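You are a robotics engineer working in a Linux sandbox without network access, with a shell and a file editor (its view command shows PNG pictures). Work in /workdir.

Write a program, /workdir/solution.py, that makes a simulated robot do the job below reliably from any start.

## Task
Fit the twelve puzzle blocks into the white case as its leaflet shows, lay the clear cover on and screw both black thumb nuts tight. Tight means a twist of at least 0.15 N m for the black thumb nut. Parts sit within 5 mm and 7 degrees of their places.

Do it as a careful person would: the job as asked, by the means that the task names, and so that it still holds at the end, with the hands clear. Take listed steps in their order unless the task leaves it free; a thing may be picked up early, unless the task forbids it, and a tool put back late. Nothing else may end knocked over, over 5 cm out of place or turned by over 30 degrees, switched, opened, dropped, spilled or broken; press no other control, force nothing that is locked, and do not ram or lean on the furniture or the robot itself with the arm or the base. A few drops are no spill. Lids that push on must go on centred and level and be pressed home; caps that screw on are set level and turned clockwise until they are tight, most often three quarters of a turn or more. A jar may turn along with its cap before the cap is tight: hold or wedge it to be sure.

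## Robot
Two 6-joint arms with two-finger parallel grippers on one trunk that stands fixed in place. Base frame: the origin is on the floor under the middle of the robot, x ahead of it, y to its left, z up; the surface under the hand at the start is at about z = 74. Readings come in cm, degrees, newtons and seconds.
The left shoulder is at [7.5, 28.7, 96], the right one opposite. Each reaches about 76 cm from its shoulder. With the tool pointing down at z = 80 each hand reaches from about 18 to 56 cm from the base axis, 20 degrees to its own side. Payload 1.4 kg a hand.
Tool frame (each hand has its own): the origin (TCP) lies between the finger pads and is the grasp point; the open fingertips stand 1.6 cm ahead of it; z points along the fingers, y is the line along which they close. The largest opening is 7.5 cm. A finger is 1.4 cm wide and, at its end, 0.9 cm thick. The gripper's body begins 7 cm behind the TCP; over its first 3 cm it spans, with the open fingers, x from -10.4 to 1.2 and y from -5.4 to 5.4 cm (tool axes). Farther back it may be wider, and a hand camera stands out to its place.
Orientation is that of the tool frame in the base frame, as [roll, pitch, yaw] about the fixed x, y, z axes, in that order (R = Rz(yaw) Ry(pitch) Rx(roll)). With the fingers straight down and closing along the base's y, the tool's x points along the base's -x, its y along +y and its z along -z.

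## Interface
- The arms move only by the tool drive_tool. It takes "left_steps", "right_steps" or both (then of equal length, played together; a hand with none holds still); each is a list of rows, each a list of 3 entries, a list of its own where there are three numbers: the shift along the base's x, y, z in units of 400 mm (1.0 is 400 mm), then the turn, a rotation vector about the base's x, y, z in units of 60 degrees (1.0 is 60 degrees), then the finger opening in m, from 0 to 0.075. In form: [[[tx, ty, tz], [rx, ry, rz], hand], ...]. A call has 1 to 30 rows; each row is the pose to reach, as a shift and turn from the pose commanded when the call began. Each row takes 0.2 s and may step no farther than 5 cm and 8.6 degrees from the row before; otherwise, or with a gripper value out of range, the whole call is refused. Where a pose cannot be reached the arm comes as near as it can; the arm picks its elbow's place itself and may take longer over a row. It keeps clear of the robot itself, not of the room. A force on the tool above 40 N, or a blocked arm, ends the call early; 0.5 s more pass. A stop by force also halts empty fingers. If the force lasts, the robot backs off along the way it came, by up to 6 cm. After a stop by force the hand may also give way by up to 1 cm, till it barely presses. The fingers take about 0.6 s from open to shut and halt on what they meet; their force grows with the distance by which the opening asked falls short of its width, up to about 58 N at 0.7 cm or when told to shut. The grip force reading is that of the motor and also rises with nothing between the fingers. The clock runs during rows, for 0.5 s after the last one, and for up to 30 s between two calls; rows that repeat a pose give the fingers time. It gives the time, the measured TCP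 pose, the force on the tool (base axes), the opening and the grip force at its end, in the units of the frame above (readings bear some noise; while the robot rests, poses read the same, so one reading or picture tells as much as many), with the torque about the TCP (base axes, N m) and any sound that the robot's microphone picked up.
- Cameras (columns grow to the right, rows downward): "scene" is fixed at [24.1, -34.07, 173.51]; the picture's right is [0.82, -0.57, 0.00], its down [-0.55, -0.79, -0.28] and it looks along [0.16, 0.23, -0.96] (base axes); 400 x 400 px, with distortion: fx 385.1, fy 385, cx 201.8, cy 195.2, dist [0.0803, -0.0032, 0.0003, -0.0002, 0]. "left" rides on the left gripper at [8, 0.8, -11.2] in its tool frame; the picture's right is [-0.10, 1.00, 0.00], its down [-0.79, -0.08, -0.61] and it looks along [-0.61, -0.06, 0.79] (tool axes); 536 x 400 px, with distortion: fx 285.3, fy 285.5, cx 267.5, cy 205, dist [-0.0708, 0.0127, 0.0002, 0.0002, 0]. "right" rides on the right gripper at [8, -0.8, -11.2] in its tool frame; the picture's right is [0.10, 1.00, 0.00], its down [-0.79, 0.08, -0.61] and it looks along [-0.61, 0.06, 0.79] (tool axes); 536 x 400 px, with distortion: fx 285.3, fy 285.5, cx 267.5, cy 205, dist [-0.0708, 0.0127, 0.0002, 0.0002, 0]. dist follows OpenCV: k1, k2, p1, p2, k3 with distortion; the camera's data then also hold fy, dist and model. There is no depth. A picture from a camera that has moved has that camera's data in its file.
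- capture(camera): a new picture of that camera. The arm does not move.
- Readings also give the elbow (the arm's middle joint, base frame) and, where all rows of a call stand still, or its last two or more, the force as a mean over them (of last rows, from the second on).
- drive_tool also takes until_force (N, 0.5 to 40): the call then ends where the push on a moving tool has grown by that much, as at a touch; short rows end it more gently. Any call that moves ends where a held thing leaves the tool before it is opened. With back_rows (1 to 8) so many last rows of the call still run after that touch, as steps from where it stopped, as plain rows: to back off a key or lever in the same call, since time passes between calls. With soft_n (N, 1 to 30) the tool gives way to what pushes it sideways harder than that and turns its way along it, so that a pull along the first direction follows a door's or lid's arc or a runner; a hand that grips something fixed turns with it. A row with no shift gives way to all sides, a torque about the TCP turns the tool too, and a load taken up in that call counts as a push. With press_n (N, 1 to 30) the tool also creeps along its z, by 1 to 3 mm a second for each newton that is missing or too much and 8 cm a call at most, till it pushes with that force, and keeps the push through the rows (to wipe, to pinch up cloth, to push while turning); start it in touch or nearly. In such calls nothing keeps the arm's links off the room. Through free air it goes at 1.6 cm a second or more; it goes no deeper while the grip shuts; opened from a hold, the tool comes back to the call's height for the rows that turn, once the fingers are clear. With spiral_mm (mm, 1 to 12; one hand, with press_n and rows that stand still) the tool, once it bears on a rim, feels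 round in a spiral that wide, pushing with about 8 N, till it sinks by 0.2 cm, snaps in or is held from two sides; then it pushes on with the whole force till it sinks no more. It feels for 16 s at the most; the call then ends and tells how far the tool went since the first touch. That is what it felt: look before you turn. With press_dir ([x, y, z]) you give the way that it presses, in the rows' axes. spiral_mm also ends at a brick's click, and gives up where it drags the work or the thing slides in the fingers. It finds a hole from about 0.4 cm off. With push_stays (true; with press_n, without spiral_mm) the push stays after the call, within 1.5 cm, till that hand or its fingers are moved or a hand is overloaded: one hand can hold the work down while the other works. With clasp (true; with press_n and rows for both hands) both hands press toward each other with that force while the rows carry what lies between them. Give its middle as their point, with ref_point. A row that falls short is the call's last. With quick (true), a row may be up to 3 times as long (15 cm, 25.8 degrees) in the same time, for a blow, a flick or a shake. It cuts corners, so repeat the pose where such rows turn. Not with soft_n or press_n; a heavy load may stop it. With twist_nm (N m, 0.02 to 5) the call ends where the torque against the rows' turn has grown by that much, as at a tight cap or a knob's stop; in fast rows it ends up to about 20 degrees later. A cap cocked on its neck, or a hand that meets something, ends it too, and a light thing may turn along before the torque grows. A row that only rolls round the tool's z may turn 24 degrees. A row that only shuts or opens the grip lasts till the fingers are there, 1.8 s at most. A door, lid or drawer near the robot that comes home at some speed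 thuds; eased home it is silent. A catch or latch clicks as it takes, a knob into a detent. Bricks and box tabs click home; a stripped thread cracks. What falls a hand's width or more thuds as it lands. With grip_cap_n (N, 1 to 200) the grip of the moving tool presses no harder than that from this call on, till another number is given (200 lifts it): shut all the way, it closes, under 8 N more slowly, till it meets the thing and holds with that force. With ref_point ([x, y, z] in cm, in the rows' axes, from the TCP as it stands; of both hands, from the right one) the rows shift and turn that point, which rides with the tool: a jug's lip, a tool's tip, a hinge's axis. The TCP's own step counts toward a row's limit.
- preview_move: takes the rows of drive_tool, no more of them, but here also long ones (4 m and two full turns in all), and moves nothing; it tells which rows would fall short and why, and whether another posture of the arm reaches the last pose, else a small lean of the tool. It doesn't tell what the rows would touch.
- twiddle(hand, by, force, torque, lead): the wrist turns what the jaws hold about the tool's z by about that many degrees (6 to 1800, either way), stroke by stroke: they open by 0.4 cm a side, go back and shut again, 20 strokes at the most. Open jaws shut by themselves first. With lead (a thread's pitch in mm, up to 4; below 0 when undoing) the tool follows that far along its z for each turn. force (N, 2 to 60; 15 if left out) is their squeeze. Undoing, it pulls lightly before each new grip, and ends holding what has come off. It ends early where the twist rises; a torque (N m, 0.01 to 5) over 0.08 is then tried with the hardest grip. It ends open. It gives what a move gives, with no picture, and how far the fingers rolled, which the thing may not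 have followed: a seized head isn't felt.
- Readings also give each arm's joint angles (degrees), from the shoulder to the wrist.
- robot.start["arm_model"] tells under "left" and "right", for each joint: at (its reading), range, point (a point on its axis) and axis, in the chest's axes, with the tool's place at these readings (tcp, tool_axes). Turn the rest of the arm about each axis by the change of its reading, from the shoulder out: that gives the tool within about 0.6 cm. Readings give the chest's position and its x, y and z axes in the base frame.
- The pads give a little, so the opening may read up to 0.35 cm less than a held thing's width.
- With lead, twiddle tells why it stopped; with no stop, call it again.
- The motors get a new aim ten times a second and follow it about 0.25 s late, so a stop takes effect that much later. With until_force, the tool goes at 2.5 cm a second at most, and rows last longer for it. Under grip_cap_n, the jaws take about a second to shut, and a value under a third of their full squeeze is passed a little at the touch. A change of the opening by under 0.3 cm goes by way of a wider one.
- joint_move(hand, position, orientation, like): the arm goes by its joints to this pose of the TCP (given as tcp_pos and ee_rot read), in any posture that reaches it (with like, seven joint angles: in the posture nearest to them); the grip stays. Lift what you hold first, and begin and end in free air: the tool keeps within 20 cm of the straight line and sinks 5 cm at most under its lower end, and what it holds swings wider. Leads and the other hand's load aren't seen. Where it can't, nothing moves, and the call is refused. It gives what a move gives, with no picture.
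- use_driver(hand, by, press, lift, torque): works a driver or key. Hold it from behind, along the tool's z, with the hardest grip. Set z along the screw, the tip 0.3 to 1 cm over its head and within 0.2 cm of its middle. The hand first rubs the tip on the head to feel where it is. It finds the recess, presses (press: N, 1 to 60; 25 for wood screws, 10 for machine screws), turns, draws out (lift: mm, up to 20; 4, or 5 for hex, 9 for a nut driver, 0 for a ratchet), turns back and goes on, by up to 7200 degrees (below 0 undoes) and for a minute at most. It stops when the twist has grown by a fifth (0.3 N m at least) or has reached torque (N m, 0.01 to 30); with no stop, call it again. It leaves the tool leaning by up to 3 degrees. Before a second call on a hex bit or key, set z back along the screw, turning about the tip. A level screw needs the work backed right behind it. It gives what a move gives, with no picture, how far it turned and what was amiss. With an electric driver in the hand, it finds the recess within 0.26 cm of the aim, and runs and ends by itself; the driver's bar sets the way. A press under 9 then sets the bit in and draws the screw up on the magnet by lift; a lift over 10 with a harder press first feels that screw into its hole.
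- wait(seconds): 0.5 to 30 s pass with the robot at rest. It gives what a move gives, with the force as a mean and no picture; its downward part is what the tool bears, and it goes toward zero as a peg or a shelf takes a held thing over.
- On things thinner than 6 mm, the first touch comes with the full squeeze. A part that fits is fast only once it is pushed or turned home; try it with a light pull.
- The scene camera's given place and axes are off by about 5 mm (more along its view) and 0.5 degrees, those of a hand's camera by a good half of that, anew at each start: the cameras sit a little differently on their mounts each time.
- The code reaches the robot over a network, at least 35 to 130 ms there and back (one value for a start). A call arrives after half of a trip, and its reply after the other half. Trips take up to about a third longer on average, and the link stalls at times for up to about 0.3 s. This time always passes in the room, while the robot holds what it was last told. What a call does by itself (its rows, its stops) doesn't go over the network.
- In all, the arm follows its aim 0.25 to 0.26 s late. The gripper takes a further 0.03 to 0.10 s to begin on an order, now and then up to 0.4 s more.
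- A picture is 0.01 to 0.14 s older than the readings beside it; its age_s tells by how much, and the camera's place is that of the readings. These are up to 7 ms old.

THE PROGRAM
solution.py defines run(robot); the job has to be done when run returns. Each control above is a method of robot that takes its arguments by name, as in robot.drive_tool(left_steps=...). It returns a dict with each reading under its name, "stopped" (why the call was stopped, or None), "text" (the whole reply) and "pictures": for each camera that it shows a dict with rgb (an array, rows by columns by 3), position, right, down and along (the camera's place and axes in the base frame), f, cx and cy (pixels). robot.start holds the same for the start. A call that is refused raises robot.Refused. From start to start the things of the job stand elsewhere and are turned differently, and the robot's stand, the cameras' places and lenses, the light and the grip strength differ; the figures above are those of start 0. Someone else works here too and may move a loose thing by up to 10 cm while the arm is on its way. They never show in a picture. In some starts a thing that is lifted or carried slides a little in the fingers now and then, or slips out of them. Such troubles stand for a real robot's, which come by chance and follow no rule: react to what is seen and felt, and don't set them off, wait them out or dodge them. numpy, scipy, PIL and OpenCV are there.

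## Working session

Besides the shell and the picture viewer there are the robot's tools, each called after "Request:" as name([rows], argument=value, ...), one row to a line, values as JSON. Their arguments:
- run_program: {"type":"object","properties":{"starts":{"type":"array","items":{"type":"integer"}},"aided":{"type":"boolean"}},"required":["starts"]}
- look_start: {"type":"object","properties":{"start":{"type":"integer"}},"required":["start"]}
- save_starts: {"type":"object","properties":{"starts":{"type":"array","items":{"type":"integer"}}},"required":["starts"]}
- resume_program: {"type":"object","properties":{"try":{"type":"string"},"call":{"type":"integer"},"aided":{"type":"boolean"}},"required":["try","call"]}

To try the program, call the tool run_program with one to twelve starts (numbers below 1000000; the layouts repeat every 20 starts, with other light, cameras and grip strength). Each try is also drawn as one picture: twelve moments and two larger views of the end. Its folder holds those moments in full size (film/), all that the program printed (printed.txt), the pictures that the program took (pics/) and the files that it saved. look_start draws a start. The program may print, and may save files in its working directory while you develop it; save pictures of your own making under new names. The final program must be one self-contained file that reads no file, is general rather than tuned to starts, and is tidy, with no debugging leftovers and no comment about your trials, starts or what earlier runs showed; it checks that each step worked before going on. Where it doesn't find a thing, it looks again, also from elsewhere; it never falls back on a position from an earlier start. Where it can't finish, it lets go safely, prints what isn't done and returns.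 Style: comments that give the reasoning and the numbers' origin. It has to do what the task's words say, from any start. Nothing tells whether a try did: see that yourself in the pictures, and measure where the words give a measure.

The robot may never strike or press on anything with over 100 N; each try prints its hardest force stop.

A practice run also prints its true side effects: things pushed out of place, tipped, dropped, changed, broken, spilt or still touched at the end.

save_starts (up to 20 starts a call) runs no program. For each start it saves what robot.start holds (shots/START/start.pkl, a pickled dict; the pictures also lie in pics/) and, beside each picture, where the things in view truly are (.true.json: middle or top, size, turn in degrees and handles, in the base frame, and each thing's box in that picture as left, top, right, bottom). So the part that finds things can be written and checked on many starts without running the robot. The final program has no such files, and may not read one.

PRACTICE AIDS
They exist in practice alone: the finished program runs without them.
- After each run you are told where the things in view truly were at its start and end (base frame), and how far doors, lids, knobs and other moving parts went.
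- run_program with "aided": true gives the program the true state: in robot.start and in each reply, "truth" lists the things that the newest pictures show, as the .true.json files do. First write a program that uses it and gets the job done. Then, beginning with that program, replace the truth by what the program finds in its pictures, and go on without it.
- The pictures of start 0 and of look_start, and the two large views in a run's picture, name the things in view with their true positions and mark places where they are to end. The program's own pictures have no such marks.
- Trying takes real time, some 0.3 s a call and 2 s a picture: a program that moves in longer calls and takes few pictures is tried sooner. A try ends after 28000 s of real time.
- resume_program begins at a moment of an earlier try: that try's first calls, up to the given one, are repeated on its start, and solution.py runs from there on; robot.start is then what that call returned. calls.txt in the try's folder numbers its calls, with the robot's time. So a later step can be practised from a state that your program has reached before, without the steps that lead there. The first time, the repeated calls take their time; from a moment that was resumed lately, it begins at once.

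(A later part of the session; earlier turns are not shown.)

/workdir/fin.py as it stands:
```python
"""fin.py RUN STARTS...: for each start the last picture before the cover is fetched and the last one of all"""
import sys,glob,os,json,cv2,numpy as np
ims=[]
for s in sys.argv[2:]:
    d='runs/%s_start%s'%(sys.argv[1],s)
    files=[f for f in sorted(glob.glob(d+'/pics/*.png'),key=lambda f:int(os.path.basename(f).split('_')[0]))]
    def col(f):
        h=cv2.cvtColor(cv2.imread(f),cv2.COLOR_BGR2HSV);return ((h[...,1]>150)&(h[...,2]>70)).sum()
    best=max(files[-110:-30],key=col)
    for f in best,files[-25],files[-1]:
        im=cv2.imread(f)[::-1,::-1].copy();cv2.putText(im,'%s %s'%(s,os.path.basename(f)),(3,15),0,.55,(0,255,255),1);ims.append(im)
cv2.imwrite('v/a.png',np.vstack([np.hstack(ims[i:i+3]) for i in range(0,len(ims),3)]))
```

View /workdir/v/a.png

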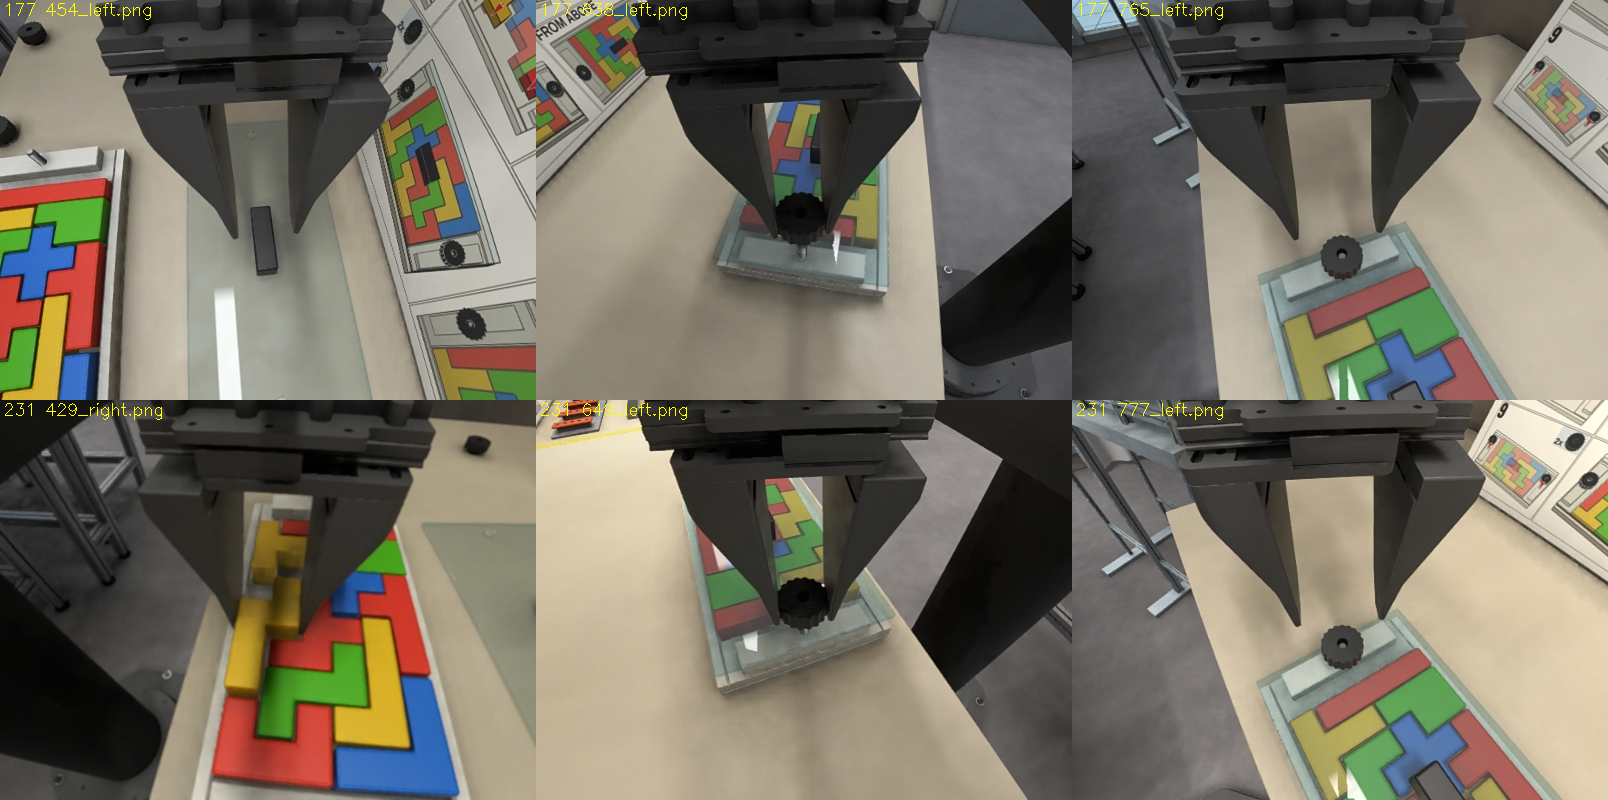

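Request:
run_program(starts=[180,183,184,186,188,193,216,179,185,215,251,204])

```text
start 180: the program ran to its end; ended at 1360 s after 689 calls; force stops 0; side effects: none; picture: runs/042_start180/film.png
truly, at the start (base frame, cm): puzzle case middle [42.4, -3.0, 75.9], turned -90.0 degrees; straight puzzle block middle [34.3, 18.0, 74.9], turned -169.0 degrees; squat puzzle block middle [50.6, 23.9, 74.9], turned 44.0 degrees; branched puzzle block middle [60.0, -23.0, 74.9], turned -90.0 degrees; corner puzzle block middle [52.9, -25.6, 74.9], turned -140.0 degrees; elbow puzzle block middle [63.6, -32.2, 74.9], turned 55.0 degrees; cross puzzle block middle [67.7, 21.1, 74.9], turned -7.0 degrees; forked puzzle block middle [43.6, -26.0, 74.9], turned -97.0 degrees; zigzag puzzle block middle [57.5, 10.5, 74.9], turned 19.0 degrees; arch puzzle block middle [45.6, -36.4, 74.9], turned 175.0 degrees; hammer puzzle block middle [40.4, 16.0, 74.9], turned -91.0 degrees; stair puzzle block middle [36.2, 27.3, 74.9], turned 60.0 degrees; stepped puzzle block middle [36.7, -34.7, 74.9], turned 168.0 degrees; window cover middle [56.5, -6.0, 75.1], turned -90.0 degrees; black thumb nut middle [33.6, 10.8, 74.7], turned 175.0 degrees; black thumb nut middle [59.9, 19.2, 74.7], turned -135.0 degrees
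truly, at the end (base frame, cm): puzzle case middle [42.1, -3.1, 75.9], turned -91.0 degrees; straight puzzle block middle [42.9, 4.2, 75.4], turned -91.0 degrees; squat puzzle block middle [44.4, 1.8, 75.4], turned -91.0 degrees; branched puzzle block middle [45.2, -3.1, 75.4], turned -91.0 degrees; corner puzzle block middle [44.3, -8.8, 75.4], turned -91.0 degrees; elbow puzzle block middle [43.6, -6.4, 75.4], turned -91.0 degrees; cross puzzle block middle [42.9, -0.7, 75.4], turned -180.0 degrees; forked puzzle block middle [41.3, -3.9, 75.4], turned -91.0 degrees; zigzag puzzle block middle [41.3, -7.0, 75.4], turned 89.0 degrees; arch puzzle block middle [39.6, -9.5, 75.4], turned -91.0 degrees; hammer puzzle block middle [39.7, 2.5, 75.4], turned -91.0 degrees; stair puzzle block middle [39.7, -0.6, 75.4], turned -90.0 degrees; stepped puzzle block middle [39.0, -4.7, 75.4], turned -91.0 degrees; window cover middle [41.9, -3.2, 77.5], turned -91.0 degrees; black thumb nut middle [41.9, -12.9, 77.5], turned 151.0 degrees; black thumb nut middle [42.3, 6.7, 77.5], turned -43.0 degrees

start 183: the program ran to its end; ended at 1344 s after 677 calls; force stops 0; side effects: none; picture: runs/042_start183/film.png
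truly, at the start (base frame, cm): puzzle case middle [40.0, 3.8, 75.9], turned -88.0 degrees; straight puzzle block middle [70.4, 32.3, 74.9], turned 61.0 degrees; squat puzzle block middle [33.7, 19.7, 74.9], turned -4.0 degrees; branched puzzle block middle [46.4, -26.7, 74.9], turned -122.0 degrees; corner puzzle block middle [31.4, -18.2, 74.9], turned -34.0 degrees; elbow puzzle block middle [68.7, -24.6, 74.9], turned -81.0 degrees; cross puzzle block middle [49.2, 33.9, 74.9], turned -103.0 degrees; forked puzzle block middle [40.1, -12.3, 74.9], turned -178.0 degrees; zigzag puzzle block middle [49.4, 22.3, 74.9], turned -42.0 degrees; arch puzzle block middle [39.3, -19.1, 74.9], turned 174.0 degrees; hammer puzzle block middle [58.0, 30.9, 74.9], turned 100.0 degrees; stair puzzle block middle [39.8, 23.9, 74.9], turned -84.0 degrees; stepped puzzle block middle [48.7, -17.4, 74.9], turned -96.0 degrees; window cover middle [54.5, 0.1, 75.1], turned -81.0 degrees; black thumb nut middle [39.7, 30.9, 74.7], turned -13.0 degrees; black thumb nut middle [41.0, 36.6, 74.7], turned 120.0 degrees
truly, at the end (base frame, cm): puzzle case middle [40.0, 3.8, 75.9], turned -87.0 degrees; straight puzzle block middle [40.5, 11.0, 75.4], turned 93.0 degrees; squat puzzle block middle [42.2, 8.6, 75.4], turned -88.0 degrees; branched puzzle block middle [43.2, 3.8, 75.4], turned -87.0 degrees; corner puzzle block middle [42.7, -1.8, 75.4], turned -87.0 degrees; elbow puzzle block middle [41.8, 0.5, 75.4], turned -87.0 degrees; cross puzzle block middle [40.7, 6.2, 75.4], turned -87.0 degrees; forked puzzle block middle [39.3, 3.0, 75.4], turned -87.0 degrees; zigzag puzzle block middle [39.5, -0.4, 75.4], turned -87.0 degrees; arch puzzle block middle [38.0, -2.8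, 75.4], turned -87.0 degrees; hammer puzzle block middle [37.4, 9.2, 75.4], turned -88.0 degrees; stair puzzle block middle [37.6, 6.0, 75.4], turned -87.0 degrees; stepped puzzle block middle [36.9, 2.0, 75.4], turned -87.0 degrees; window cover middle [40.0, 3.7, 77.5], turned -87.0 degrees; black thumb nut middle [40.5, -6.0, 77.5], turned -96.0 degrees; black thumb nut middle [39.6, 13.6, 77.5], turned 118.0 degrees

start 184: the program ran to its end; ended at 1540 s after 751 calls; force stops 0; side effects: none; picture: runs/042_start184/film.png
truly, at the start (base frame, cm): puzzle case middle [41.6, -6.9, 75.9], turned -88.0 degrees; straight puzzle block middle [71.9, 21.2, 74.9], turned -100.0 degrees; squat puzzle block middle [36.9, 26.7, 74.9], turned 145.0 degrees; branched puzzle block middle [60.6, -21.9, 74.9], turned -81.0 degrees; corner puzzle block middle [52.7, -35.3, 74.9], turned -50.0 degrees; elbow puzzle block middle [61.1, -35.2, 74.9], turned -171.0 degrees; cross puzzle block middle [45.8, 15.8, 74.9], turned -4.0 degrees; forked puzzle block middle [39.7, -25.3, 74.9], turned 155.0 degrees; zigzag puzzle block middle [53.2, 15.3, 74.9], turned -120.0 degrees; arch puzzle block middle [43.2, -34.4, 74.9], turned 48.0 degrees; hammer puzzle block middle [44.0, 25.6, 74.9], turned 97.0 degrees; stair puzzle block middle [38.6, 10.2, 74.9], turned 102.0 degrees; stepped puzzle block middle [52.2, -24.1, 74.9], turned 105.0 degrees; window cover middle [55.2, -5.2, 75.1], turned -92.0 degrees; black thumb nut middle [64.1, 26.4, 74.7], turned 62.0 degrees; black thumb nut middle [60.6, 20.9, 74.7], turned -122.0 degrees
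truly, at the end (base frame, cm): puzzle case middle [41.3, -7.0, 75.9], turned -88.0 degrees; straight puzzle block middle [41.8, 0.2, 75.4], turned -89.0 degrees; squat puzzle block middle [43.4, -2.1, 75.4], turned -88.0 degrees; branched puzzle block middle [44.3, -7.0, 75.4], turned -89.0 degrees; corner puzzle block middle [43.7, -12.6, 75.4], turned -88.0 degrees; elbow puzzle block middle [42.8, -10.3, 75.4], turned -88.0 degrees; cross puzzle block middle [41.9, -4.6, 75.4], turned 91.0 degrees; forked puzzle block middle [40.4, -7.9, 75.4], turned -88.0 degrees; zigzag puzzle block middle [40.5, -11.2, 75.4], turned -89.0 degrees; arch puzzle block middle [39.0, -13.6, 75.4], turned -88.0 degrees; hammer puzzle block middle [38.7, -1.5, 75.4], turned -88.0 degrees; stair puzzle block middle [38.8, -4.7, 75.4], turned -88.0 degrees; stepped puzzle block middle [38.1, -8.8, 75.4], turned -88.0 degrees; window cover middle [41.1, -7.1, 77.5], turned -89.0 degrees; black thumb nut middle [41.0, 2.8, 77.5], turned -141.0 degrees; black thumb nut middle [41.5, -16.8, 77.5], turned -140.0 degrees

start 186: the program ran to its end; ended at 1418 s after 702 calls; force stops 0; side effects: none; picture: runs/042_start186/film.png
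truly, at the start (base frame, cm): puzzle case middle [29.5, -11.2, 75.9], turned -89.0 degrees; straight puzzle block middle [42.5, 8.0, 74.9], turned 41.0 degrees; squat puzzle block middle [33.6, 19.6, 74.9], turned 73.0 degrees; branched puzzle block middle [50.8, -29.1, 74.9], turned -84.0 degrees; corner puzzle block middle [55.6, -39.5, 74.9], turned 64.0 degrees; elbow puzzle block middle [44.5, -37.5, 74.9], turned -99.0 degrees; cross puzzle block middle [43.3, 22.4, 74.9], turned 87.0 degrees; forked puzzle block middle [27.5, -42.5, 74.9], turned 79.0 degrees; zigzag puzzle block middle [25.2, 7.9, 74.9], turned -10.0 degrees; arch puzzle block middle [25.0, -33.0, 74.9], turned 65.0 degrees; hammer puzzle block middle [53.8, 23.3, 74.9], turned 164.0 degrees; stair puzzle block middle [58.9, 15.5, 74.9], turned 89.0 degrees; stepped puzzle block middle [35.8, -28.9, 74.9], turned -70.0 degrees; window cover middle [43.5, -10.8, 75.1], turned -94.0 degrees; black thumb nut middle [34.3, 6.1, 74.7], turned 84.0 degrees; black thumb nut middle [52.7, 15.6, 74.7], turned -174.0 degrees
truly, at the end (base frame, cm): puzzle case middle [29.2, -11.4, 75.9], turned -90.0 degrees; straight puzzle block middle [30.0, -4.2, 75.4], turned 90.0 degrees; squat puzzle block middle [31.6, -6.5, 75.4], turned -90.0 degrees; branched puzzle block middle [32.4, -11.4, 75.4], turned -89.0 degrees; corner puzzle block middle [31.6, -17.0, 75.4], turned -90.0 degrees; elbow puzzle block middle [30.9, -14.7, 75.4], turned -91.0 degrees; cross puzzle block middle [30.0, -9.0, 75.4], turned -179.0 degrees; forked puzzle block middle [28.4, -12.2, 75.4], turned -90.0 degrees; zigzag puzzle block middle [28.4, -15.4, 75.4], turned 91.0 degrees; arch puzzle block middle [26.8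, -17.8, 75.4], turned -89.0 degrees; hammer puzzle block middle [26.8, -5.8, 75.4], turned -90.0 degrees; stair puzzle block middle [26.8, -9.1, 75.4], turned -89.0 degrees; stepped puzzle block middle [26.1, -13.0, 75.4], turned -90.0 degrees; window cover middle [29.1, -11.5, 77.5], turned -90.0 degrees; black thumb nut middle [29.3, -21.2, 77.5], turned 68.0 degrees; black thumb nut middle [29.2, -1.6, 77.5], turned -18.0 degrees

start 188: the program ran to its end; ended at 1524 s after 765 calls; force stops 0; side effects: none; picture: runs/042_start188/film.png
truly, at the start (base frame, cm): puzzle case middle [37.6, 9.6, 75.9], turned -83.0 degrees; straight puzzle block middle [68.0, 37.1, 74.9], turned 44.0 degrees; squat puzzle block middle [45.6, 30.7, 74.9], turned 89.0 degrees; branched puzzle block middle [44.5, -24.3, 74.9], turned 83.0 degrees; corner puzzle block middle [31.3, -8.5, 74.9], turned 109.0 degrees; elbow puzzle block middle [52.0, -15.2, 74.9], turned 3.0 degrees; cross puzzle block middle [40.0, 41.8, 74.9], turned -174.0 degrees; forked puzzle block middle [44.4, -8.5, 74.9], turned 2.0 degrees; zigzag puzzle block middle [31.7, 38.9, 74.9], turned -18.0 degrees; arch puzzle block middle [36.8, -22.3, 74.9], turned -155.0 degrees; hammer puzzle block middle [48.3, 37.0, 74.9], turned 158.0 degrees; stair puzzle block middle [31.0, 29.2, 74.9], turned -85.0 degrees; stepped puzzle block middle [52.5, -8.1, 74.9], turned 95.0 degrees; window cover middle [51.5, 9.0, 75.1], turned -90.0 degrees; black thumb nut middle [57.3, 35.1, 74.7], turned 4.0 degrees; black thumb nut middle [27.8, 15.2, 74.7], turned -14.0 degrees
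truly, at the end (base frame, cm): puzzle case middle [37.9, 9.1, 75.9], turned -86.0 degrees; straight puzzle block middle [38.3, 16.4, 75.4], turned 94.0 degrees; squat puzzle block middle [40.1, 14.1, 75.4], turned -86.0 degrees; branched puzzle block middle [41.1, 9.4, 75.4], turned -87.0 degrees; corner puzzle block middle [40.6, 3.7, 75.4], turned -86.0 degrees; elbow puzzle block middle [39.7, 6.0, 75.4], turned -87.0 degrees; cross puzzle block middle [38.6, 11.6, 75.4], turned -176.0 degrees; forked puzzle block middle [37.2, 8.3, 75.4], turned -86.0 degrees; zigzag puzzle block middle [37.4, 5.2, 75.4], turned -86.0 degrees; arch puzzle block middle [35.9, 2.5, 75.4], turned -86.0 degrees; hammer puzzle block middle [35.2, 14.7, 75.4], turned -86.0 degrees; stair puzzle block middle [35.4, 11.5, 75.4], turned -86.0 degrees; stepped puzzle block middle [34.9, 7.3, 75.4], turned -86.0 degrees; window cover middle [37.8, 9.0, 77.5], turned -87.0 degrees; black thumb nut middle [37.3, 18.9, 77.5], turned 100.0 degrees; black thumb nut middle [38.5, -0.6, 77.5], turned -34.0 degrees
Held up, as the right arm was stopped (stopped in row 1 (right hand): the held thing left the tool; the commanded pose is now the measured one).
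Held up, as the right arm was stopped (stopped in row 11 (right hand): the held thing left the tool; the commanded pose is now the measured one).

start 193: the program ran to its end; ended at 1453 s after 712 calls; force stops 0; side effects: none; picture: runs/042_start193/film.png
truly, at the start (base frame, cm): puzzle case middle [41.5, 9.0, 75.9], turned -90.0 degrees; straight puzzle block middle [55.5, 41.6, 74.9], turned -101.0 degrees; squat puzzle block middle [38.5, 39.3, 74.9], turned 168.0 degrees; branched puzzle block middle [57.0, -6.0, 74.9], turned -82.0 degrees; corner puzzle block middle [70.7, -18.7, 74.9], turned 105.0 degrees; elbow puzzle block middle [63.1, -17.1, 74.9], turned 98.0 degrees; cross puzzle block middle [46.5, 36.9, 74.9], turned -42.0 degrees; forked puzzle block middle [53.8, -14.8, 74.9], turned 157.0 degrees; zigzag puzzle block middle [44.1, 26.3, 74.9], turned -69.0 degrees; arch puzzle block middle [46.3, -14.4, 74.9], turned 56.0 degrees; hammer puzzle block middle [52.0, 27.0, 74.9], turned 178.0 degrees; stair puzzle block middle [38.8, -9.6, 74.9], turned -116.0 degrees; stepped puzzle block middle [38.7, -22.4, 74.9], turned -179.0 degrees; window cover middle [56.5, 10.8, 75.1], turned -89.0 degrees; black thumb nut middle [37.9, 27.4, 74.7], turned 4.0 degrees; black thumb nut middle [67.5, 35.7, 74.7], turned -107.0 degrees
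truly, at the end (base frame, cm): puzzle case middle [41.3, 8.3, 75.9], turned -90.0 degrees; straight puzzle block middle [42.1, 15.5, 75.4], turned -90.0 degrees; squat puzzle block middle [43.7, 13.1, 75.4], turned -90.0 degrees; branched puzzle block middle [44.5, 8.3, 75.4], turned -90.0 degrees; corner puzzle block middle [43.7, 2.6, 75.4], turned -90.0 degrees; elbow puzzle block middle [42.9, 5.1, 75.4], turned -90.0 degrees; cross puzzle block middle [42.2, 10.6, 75.4], turned -89.0 degrees; forked puzzle block middle [40.6, 7.4, 75.4], turned -90.0 degrees; zigzag puzzle block middle [40.5, 4.3, 75.4], turned -90.0 degrees; arch puzzle block middle [38.9, 1.9, 75.4], turned -90.0 degrees; hammer puzzle block middle [38.9, 13.8, 75.4], turned -90.0 degrees; stair puzzle block middle [39.0, 10.6, 75.4], turned -90.0 degrees; stepped puzzle block middle [38.2, 6.6, 75.4], turned -90.0 degrees; window cover middle [41.3, 8.3, 77.5], turned 90.0 degrees; black thumb nut middle [41.4, -1.5, 77.5], turned 99.0 degrees; black thumb nut middle [41.2, 18.1, 77.5], turned -132.0 degrees

start 216: the program ran to its end; ended at 1459 s after 700 calls; force stops 0; side effects: none; picture: runs/042_start216/film.png
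truly, at the start (base frame, cm): puzzle case middle [40.0, 5.3, 75.9], turned -91.0 degrees; straight puzzle block middle [56.7, 35.5, 74.9], turned 75.0 degrees; squat puzzle block middle [34.7, 27.2, 74.9], turned -115.0 degrees; branched puzzle block middle [64.2, -24.0, 74.9], turned -75.0 degrees; corner puzzle block middle [53.1, -15.5, 74.9], turned 23.0 degrees; elbow puzzle block middle [54.2, -23.8, 74.9], turned -13.0 degrees; cross puzzle block middle [50.6, 21.8, 74.9], turned 140.0 degrees; forked puzzle block middle [44.0, -12.6, 74.9], turned 18.0 degrees; zigzag puzzle block middle [42.6, 27.3, 74.9], turned 97.0 degrees; arch puzzle block middle [35.8, -12.8, 74.9], turned 64.0 degrees; hammer puzzle block middle [53.1, 29.1, 74.9], turned 88.0 degrees; stair puzzle block middle [40.0, 20.5, 74.9], turned -90.0 degrees; stepped puzzle block middle [42.7, -24.6, 74.9], turned 148.0 degrees; window cover middle [55.6, 2.8, 75.1], turned -93.0 degrees; black thumb nut middle [70.6, 30.8, 74.7], turned 144.0 degrees; black thumb nut middle [39.5, 34.2, 74.7], turned 67.0 degrees
truly, at the end (base frame, cm): puzzle case middle [39.9, 4.8, 75.9], turned -92.0 degrees; straight puzzle block middle [41.0, 12.1, 75.4], turned 88.0 degrees; squat puzzle block middle [42.5, 9.7, 75.4], turned -92.0 degrees; branched puzzle block middle [43.0, 4.8, 75.4], turned -92.0 degrees; elbow puzzle block middle [41.4, 1.6, 75.4], turned -92.0 degrees; cross puzzle block middle [40.7, 7.3, 75.4], turned 88.0 degrees; forked puzzle block middle [39.1, 4.1, 75.4], turned -91.0 degrees; hammer puzzle block middle [37.7, 10.6, 75.4], turned -92.0 degrees; stair puzzle block middle [37.6, 7.3, 75.4], turned -92.0 degrees; stepped puzzle block middle [36.7, 3.4, 75.4],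 turned -92.0 degrees; window cover middle [39.7, 4.9, 77.5], turned 88.0 degrees; black thumb nut middle [40.2, 14.6, 77.5], turned 116.0 degrees; brass thumb nut middle [41.5, -33.5, 74.7], turned 0.0 degrees; clamp bar middle [49.6, -44.0, 74.4], turned -90.0 degrees; blanking block middle [49.6, -60.5, 75.2], turned 0.0 degrees; valve gasket middle [58.0, -38.0, 75.3], turned -90.0 degrees

start 179: the program ran to its end; ended at 1565 s after 733 calls; force stops 0; side effects: none; picture: runs/042_start179/film.png
truly, at the start (base frame, cm): puzzle case middle [39.9, -11.1, 75.9], turned -87.0 degrees; straight puzzle block middle [69.2, 16.7, 74.9], turned 31.0 degrees; squat puzzle block middle [44.3, 13.7, 74.9], turned 132.0 degrees; branched puzzle block middle [57.6, -31.0, 74.9], turned 101.0 degrees; corner puzzle block middle [58.1, -41.6, 74.9], turned -83.0 degrees; elbow puzzle block middle [36.8, -44.4, 74.9], turned -95.0 degrees; cross puzzle block middle [51.3, 13.8, 74.9], turned 173.0 degrees; forked puzzle block middle [40.4, -30.6, 74.9], turned 84.0 degrees; zigzag puzzle block middle [46.5, 5.1, 74.9], turned -7.0 degrees; arch puzzle block middle [48.6, -41.6, 74.9], turned -66.0 degrees; hammer puzzle block middle [34.1, 15.4, 74.9], turned -96.0 degrees; stair puzzle block middle [37.4, 5.6, 74.9], turned -75.0 degrees; stepped puzzle block middle [48.9, -29.4, 74.9], turned 87.0 degrees; window cover middle [56.3, -11.1, 75.1], turned 91.0 degrees; black thumb nut middle [59.0, 5.3, 74.7], turned -37.0 degrees; black thumb nut middle [53.7, 6.9, 74.7], turned -25.0 degrees
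truly, at the end (base frame, cm): puzzle case middle [39.8, -11.2, 75.9], turned -86.0 degrees; straight puzzle block middle [40.0, -4.0, 75.4], turned 94.0 degrees; squat puzzle block middle [41.8, -6.2, 75.4], turned -86.0 degrees; branched puzzle block middle [42.9, -11.1, 75.4], turned -86.0 degrees; corner puzzle block middle [42.6, -16.7, 75.4], turned -85.0 degrees; elbow puzzle block middle [41.6, -14.3, 75.4], turned -86.0 degrees; cross puzzle block middle [40.4, -8.9, 75.4], turned -84.0 degrees; forked puzzle block middle [39.1, -12.2, 75.4], turned -85.0 degrees; zigzag puzzle block middle [39.3, -15.3, 75.4], turned 95.0 degrees; arch puzzle block middle [37.9, -17.9, 75.4], turned -85.0 degrees; hammer puzzle block middle [37.0, -5.9, 75.4], turned -85.0 degrees; stair puzzle block middle [37.3, -9.2, 75.4], turned -84.0 degrees; stepped puzzle block middle [36.8, -13.2, 75.4], turned -85.0 degrees; window cover middle [39.8, -11.4, 77.5], turned -86.0 degrees; black thumb nut middle [39.1, -1.5, 77.5], turned 0.0 degrees; black thumb nut middle [40.6, -21.0, 77.5], turned -47.0 degrees
Held up, as the I is not where it was.
Held up, as there is no free way for the right arm.

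start 185: the program ran to its end; ended at 1704 s after 835 calls; force stops 0; side effects: none; picture: runs/042_start185/film.png
truly, at the start (base frame, cm): puzzle case middle [36.9, -13.0, 75.9], turned -91.0 degrees; straight puzzle block middle [53.0, 9.9, 74.9], turned -100.0 degrees; squat puzzle block middle [43.6, 5.9, 74.9], turned -152.0 degrees; branched puzzle block middle [42.4, -27.7, 74.9], turned -178.0 degrees; corner puzzle block middle [48.5, -38.0, 74.9], turned -116.0 degrees; elbow puzzle block middle [58.8, -23.0, 74.9], turned 111.0 degrees; cross puzzle block middle [49.8, 16.5, 74.9], turned 107.0 degrees; forked puzzle block middle [36.3, -36.6, 74.9], turned -40.0 degrees; zigzag puzzle block middle [37.7, 13.1, 74.9], turned 12.0 degrees; arch puzzle block middle [69.8, -34.3, 74.9], turned 144.0 degrees; hammer puzzle block middle [67.0, 25.8, 74.9], turned -132.0 degrees; stair puzzle block middle [44.9, 23.7, 74.9], turned -95.0 degrees; stepped puzzle block middle [51.2, -20.3, 74.9], turned -1.0 degrees; window cover middle [56.5, -6.0, 75.1], turned -90.0 degrees; black thumb nut middle [37.5, 1.2, 74.7], turned 12.0 degrees; black thumb nut middle [35.0, 20.6, 74.7], turned 167.0 degrees
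truly, at the end (base frame, cm): puzzle case middle [36.3, -13.4, 75.9], turned -90.0 degrees; straight puzzle block middle [37.0, -6.2, 75.4], turned -89.0 degrees; squat puzzle block middle [38.6, -8.7, 75.4], turned -90.0 degrees; branched puzzle block middle [39.5, -13.4, 75.4], turned -89.0 degrees; corner puzzle block middle [38.8, -19.0, 75.4], turned -90.0 degrees; elbow puzzle block middle [38.0, -16.7, 75.4], turned -89.0 degrees; cross puzzle block middle [37.1, -11.0, 75.4], turned -180.0 degrees; forked puzzle block middle [35.5, -14.2, 75.4], turned -89.0 degrees; zigzag puzzle block middle [35.5, -17.4, 75.4], turned -91.0 degrees; arch puzzle block middle [33.9, -19.8, 75.4], turned -90.0 degrees; hammer puzzle block middle [33.8, -7.9, 75.4], turned -90.0 degrees; stair puzzle block middle [33.8, -11.0, 75.4], turned -89.0 degrees; stepped puzzle block middle [33.1, -15.0, 75.4], turned -89.0 degrees; window cover middle [36.2, -13.4, 77.5], turned 90.0 degrees; black thumb nut middle [36.2, -3.6, 77.5], turned -8.0 degrees; black thumb nut middle [36.4, -23.1, 77.5], turned 145.0 degrees
Held up, as the L or the case was lost from sight.
Held up, as the T did not go in.

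start 215: the program ran to its end; ended at 1868 s after 886 calls; force stops 0; side effects: none; picture: runs/042_start215/film.png
truly, at the start (base frame, cm): puzzle case middle [42.9, 4.6, 75.9], turned -85.0 degrees; straight puzzle block middle [72.5, 31.1, 74.9], turned -21.0 degrees; squat puzzle block middle [37.8, 37.0, 74.9], turned -111.0 degrees; branched puzzle block middle [53.8, -17.8, 74.9], turned 25.0 degrees; corner puzzle block middle [36.8, -20.9, 74.9], turned -178.0 degrees; elbow puzzle block middle [67.4, -26.1, 74.9], turned 87.0 degrees; cross puzzle block middle [41.0, 28.5, 74.9], turned -153.0 degrees; forked puzzle block middle [37.5, -11.0, 74.9], turned 84.0 degrees; zigzag puzzle block middle [51.3, 35.4, 74.9], turned 119.0 degrees; arch puzzle block middle [44.4, -15.5, 74.9], turned -85.0 degrees; hammer puzzle block middle [59.5, 33.0, 74.9], turned 67.0 degrees; stair puzzle block middle [49.5, 22.8, 74.9], turned -79.0 degrees; stepped puzzle block middle [44.9, -26.4, 74.9], turned 41.0 degrees; window cover middle [57.6, 3.1, 75.1], turned -90.0 degrees; black thumb nut middle [32.1, 4.3, 74.7], turned 138.0 degrees; black thumb nut middle [34.6, 21.1, 74.7], turned 55.0 degrees
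truly, at the end (base frame, cm): puzzle case middle [42.6, 3.9, 75.9], turned -87.0 degrees; straight puzzle block middle [43.2, 11.2, 75.4], turned -88.0 degrees; squat puzzle block middle [44.9, 8.9, 75.4], turned -88.0 degrees; branched puzzle block middle [45.8, 3.9, 75.4], turned -87.0 degrees; corner puzzle block middle [45.1, -1.6, 75.4], turned -88.0 degrees; elbow puzzle block middle [44.3, 0.7, 75.4], turned -88.0 degrees; cross puzzle block middle [43.3, 6.2, 75.4], turned -177.0 degrees; forked puzzle block middle [41.8, 2.9, 75.4], turned -88.0 degrees; zigzag puzzle block middle [41.9, -0.2, 75.4], turned 92.0 degrees; arch puzzle block middle [40.4, -2.7, 75.4], turned -87.0 degrees; hammer puzzle block middle [40.0, 9.4, 75.4], turned -87.0 degrees; stair puzzle block middle [40.2, 6.0, 75.4], turned -87.0 degrees; stepped puzzle block middle [39.5, 2.0, 75.4], turned -88.0 degrees; window cover middle [42.5, 3.9, 77.5], turned -88.0 degrees; black thumb nut middle [43.1, -5.9, 77.5], turned 113.0 degrees; black thumb nut middle [42.2, 13.7, 77.5], turned 30.0 degrees
Held up, as the V is not where it was.
Held up, as the right arm was stopped (stopped in row 9 (right hand): the held thing left the tool; the commanded pose is now the measured one).

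start 251: the program ran to its end; ended at 1502 s after 744 calls; force stops 0; side effects: none; picture: runs/042_start251/film.png
truly, at the start (base frame, cm): puzzle case middle [38.6, -0.8, 75.9], turned -89.0 degrees; straight puzzle block middle [69.7, 30.4, 74.9], turned -46.0 degrees; squat puzzle block middle [53.4, 16.7, 74.9], turned -3.0 degrees; branched puzzle block middle [55.2, -20.6, 74.9], turned 121.0 degrees; corner puzzle block middle [44.4, -30.9, 74.9], turned 16.0 degrees; cross puzzle block middle [36.5, 22.1, 74.9], turned -55.0 degrees; forked puzzle block middle [39.8, -17.2, 74.9], turned -178.0 degrees; zigzag puzzle block middle [45.8, 17.2, 74.9], turned 99.0 degrees; arch puzzle block middle [36.9, -24.1, 74.9], turned 97.0 degrees; hammer puzzle block middle [47.0, 24.7, 74.9], turned -100.0 degrees; stair puzzle block middle [36.9, 31.8, 74.9], turned -157.0 degrees; stepped puzzle block middle [47.0, -18.1, 74.9], turned 61.0 degrees; window cover middle [53.6, 0.5, 75.1], turned -82.0 degrees; black thumb nut middle [56.6, 26.1, 74.7], turned -98.0 degrees; black thumb nut middle [43.9, 33.5, 74.7], turned 135.0 degrees; brass thumb nut middle [41.5, -38.5, 74.7], turned 0.0 degrees
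truly, at the end (base frame, cm): puzzle case middle [38.3, -0.8, 75.9], turned -88.0 degrees; straight puzzle block middle [38.7, 6.5, 75.4], turned 91.0 degrees; squat puzzle block middle [40.4, 4.2, 75.4], turned -89.0 degrees; branched puzzle block middle [41.4, -0.7, 75.4], turned -87.0 degrees; corner puzzle block middle [40.8, -6.3, 75.4], turned -87.0 degrees; elbow puzzle block middle [39.9, -3.9, 75.4], turned -88.0 degrees; cross puzzle block middle [38.9, 1.8, 75.4], turned 2.0 degrees; forked puzzle block middle [37.5, -1.6, 75.4], turned -88.0 degrees; zigzag puzzle block middle [37.6, -4.8, 75.4], turned 92.0 degrees; arch puzzle block middle [36.1, -7.3, 75.4], turned -88.0 degrees; hammer puzzle block middle [35.6, 4.8, 75.4], turned -88.0 degrees; stair puzzle block middle [35.8, 1.6, 75.4], turned -87.0 degrees; window cover middle [38.2, -0.9, 77.5], turned -88.0 degrees; black thumb nut middle [37.9, 9.0, 77.5], turned -122.0 degrees; black thumb nut middle [38.7, -10.6, 77.5], turned 82.0 degrees; brass thumb nut middle [41.5, -38.5, 74.7], turned 0.0 degrees
Held up, as the F is not where it was.

start 204: the program ran to its end; ended at 1503 s after 747 calls; force stops 0; side effects: none; picture: runs/042_start204/film.png
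truly, at the start (base frame, cm): puzzle case middle [41.6, -6.9, 75.9], turned -88.0 degrees; straight puzzle block middle [71.9, 21.2, 74.9], turned -100.0 degrees; squat puzzle block middle [36.9, 26.7, 74.9], turned 145.0 degrees; branched puzzle block middle [60.6, -21.9, 74.9], turned -81.0 degrees; corner puzzle block middle [52.7, -35.3, 74.9], turned -50.0 degrees; elbow puzzle block middle [61.1, -35.2, 74.9], turned -171.0 degrees; cross puzzle block middle [45.8, 15.8, 74.9], turned -4.0 degrees; forked puzzle block middle [39.7, -25.3, 74.9], turned 155.0 degrees; zigzag puzzle block middle [53.2, 15.3, 74.9], turned -120.0 degrees; arch puzzle block middle [43.2, -34.4, 74.9], turned 48.0 degrees; hammer puzzle block middle [44.0, 25.6, 74.9], turned 97.0 degrees; stair puzzle block middle [38.6, 10.2, 74.9], turned 102.0 degrees; stepped puzzle block middle [52.2, -24.1, 74.9], turned 105.0 degrees; window cover middle [55.2, -5.2, 75.1], turned -92.0 degrees; black thumb nut middle [64.1, 26.4, 74.7], turned 62.0 degrees; black thumb nut middle [60.6, 20.9, 74.7], turned -122.0 degrees
truly, at the end (base frame, cm): puzzle case middle [41.7, -7.0, 75.9], turned -87.0 degrees; straight puzzle block middle [42.2, 0.3, 75.4], turned -87.0 degrees; squat puzzle block middle [43.8, -2.0, 75.4], turned -87.0 degrees; branched puzzle block middle [44.8, -7.0, 75.4], turned -87.0 degrees; corner puzzle block middle [44.3, -12.6, 75.4], turned -87.0 degrees; elbow puzzle block middle [43.5, -10.3, 75.4], turned -87.0 degrees; cross puzzle block middle [42.4, -4.7, 75.4], turned 93.0 degrees; forked puzzle block middle [41.0, -8.0, 75.4], turned -87.0 degrees; zigzag puzzle block middle [41.2, -11.2, 75.4], turned -88.0 degrees; arch puzzle block middle [39.6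, -13.6, 75.4], turned -87.0 degrees; hammer puzzle block middle [39.0, -1.7, 75.4], turned -87.0 degrees; stair puzzle block middle [39.2, -4.8, 75.4], turned -87.0 degrees; stepped puzzle block middle [38.7, -8.8, 75.4], turned -87.0 degrees; window cover middle [41.5, -7.0, 77.5], turned -87.0 degrees; black thumb nut middle [41.2, 2.8, 77.5], turned -140.0 degrees; black thumb nut middle [42.1, -16.8, 77.5], turned -53.0 degrees
```

```bash
cd /workdir; python3 fin.py 042 216 251; ls runs/042_start216 runs/042_start216/film; ls runs/042_start216/pics | tail -70 | tr '\n' ' '
```

```text
runs/042_start216:
calls.txt
film
film.png
pics
printed.txt
solution.py

runs/042_start216/film:
00_0s.png
01_40s.png
02_114s.png
03_168s.png
04_249s.png
05_360s.png
06_451s.png
07_628s.png
08_867s.png
09_1074s.png
10_1277s.png
11_1459s.png
599_left.json 599_left.png 601_left.json 601_left.png 605_left.json 605_left.png 607_left.json 607_left.png 612_left.json 612_left.png 614_left.json 614_left.png 616_left.json 616_left.png 618_left.json 618_left.png 622_left.json 622_left.png 624_left.json 624_left.png 626_left.json 626_left.png 629_left.json 629_left.png 631_left.json 631_left.png 633_left.json 633_left.png 636_left.json 636_left.png 638_left.json 638_left.png 640_left.json 640_left.png 642_left.json 642_left.png 644_left.json 644_left.png 651_left.json 651_left.png 658_left.json 658_left.png 666_left.json 666_left.png 673_left.json 673_left.png 680_left.json 680_left.png 687_left.json 687_left.png 694_left.json 694_left.png 702_left.json 702_left.png 709_left.json 709_left.png 716_left.json 716_left.png 723_left.json 723_left.png 731_left.json 731_left.png 738_left.json 738_left.png 745_left.json 745_left.png 752_left.json 752_left.png 754_left.json 754_left.png 
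```

View /workdir/v/a.png

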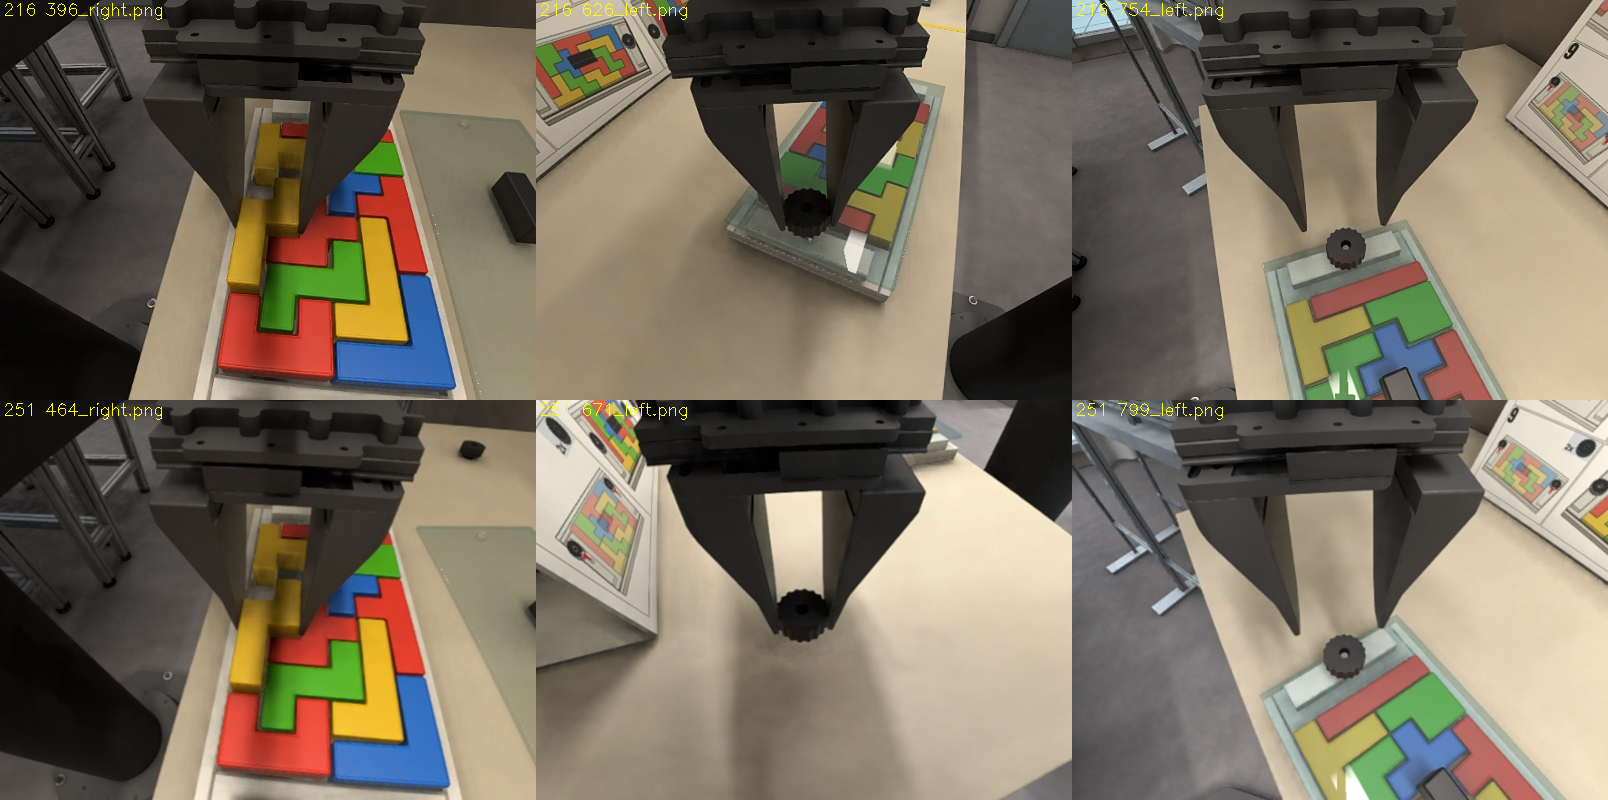

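View /workdir/runs/042_start216/film.png

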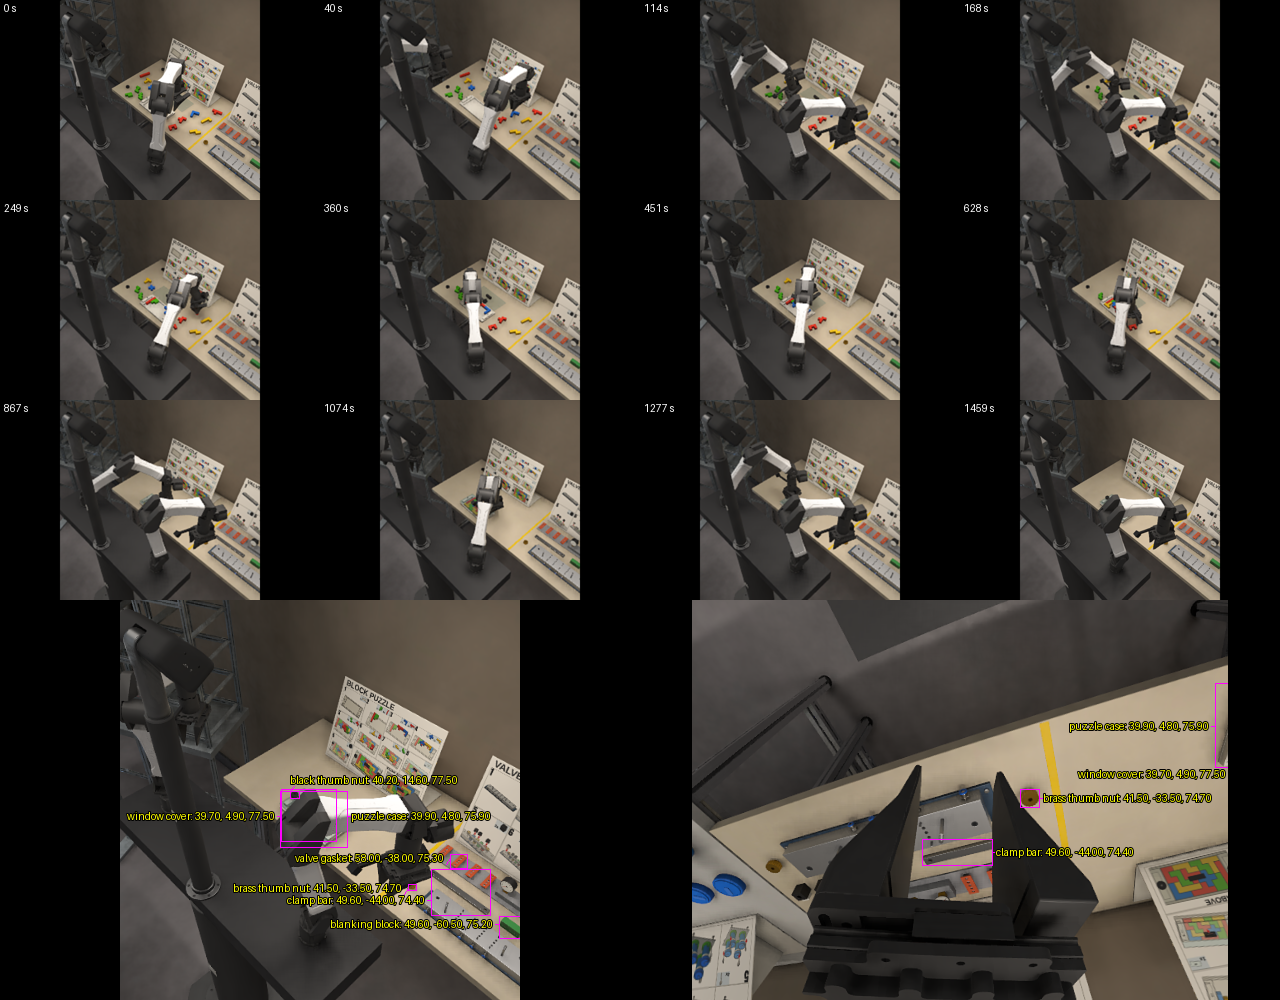

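```bash
cd /workdir; python3 - <<'E'
import glob,os,cv2,numpy as np
ims=[]
for s in 216,251:
    fs=sorted(glob.glob('runs/042_start%d/pics/*_right.png'%s),key=lambda f:int(os.path.basename(f).split('_')[0]))
    last=max(i for i,f in enumerate(fs))
    for f in fs[-20],fs[-1]:
        im=cv2.imread(f)[::-1,::-1].copy();cv2.putText(im,'%s %s'%(s,os.path.basename(f)),(3,15),0,.55,(0,255,255),1);ims.append(cv2.resize(im,None,fx=1.4,fy=1.4))
cv2.imwrite('v/a.png',np.vstack([np.hstack(ims[:2]),np.hstack(ims[2:])]))
E
```

```text
(no output)
```

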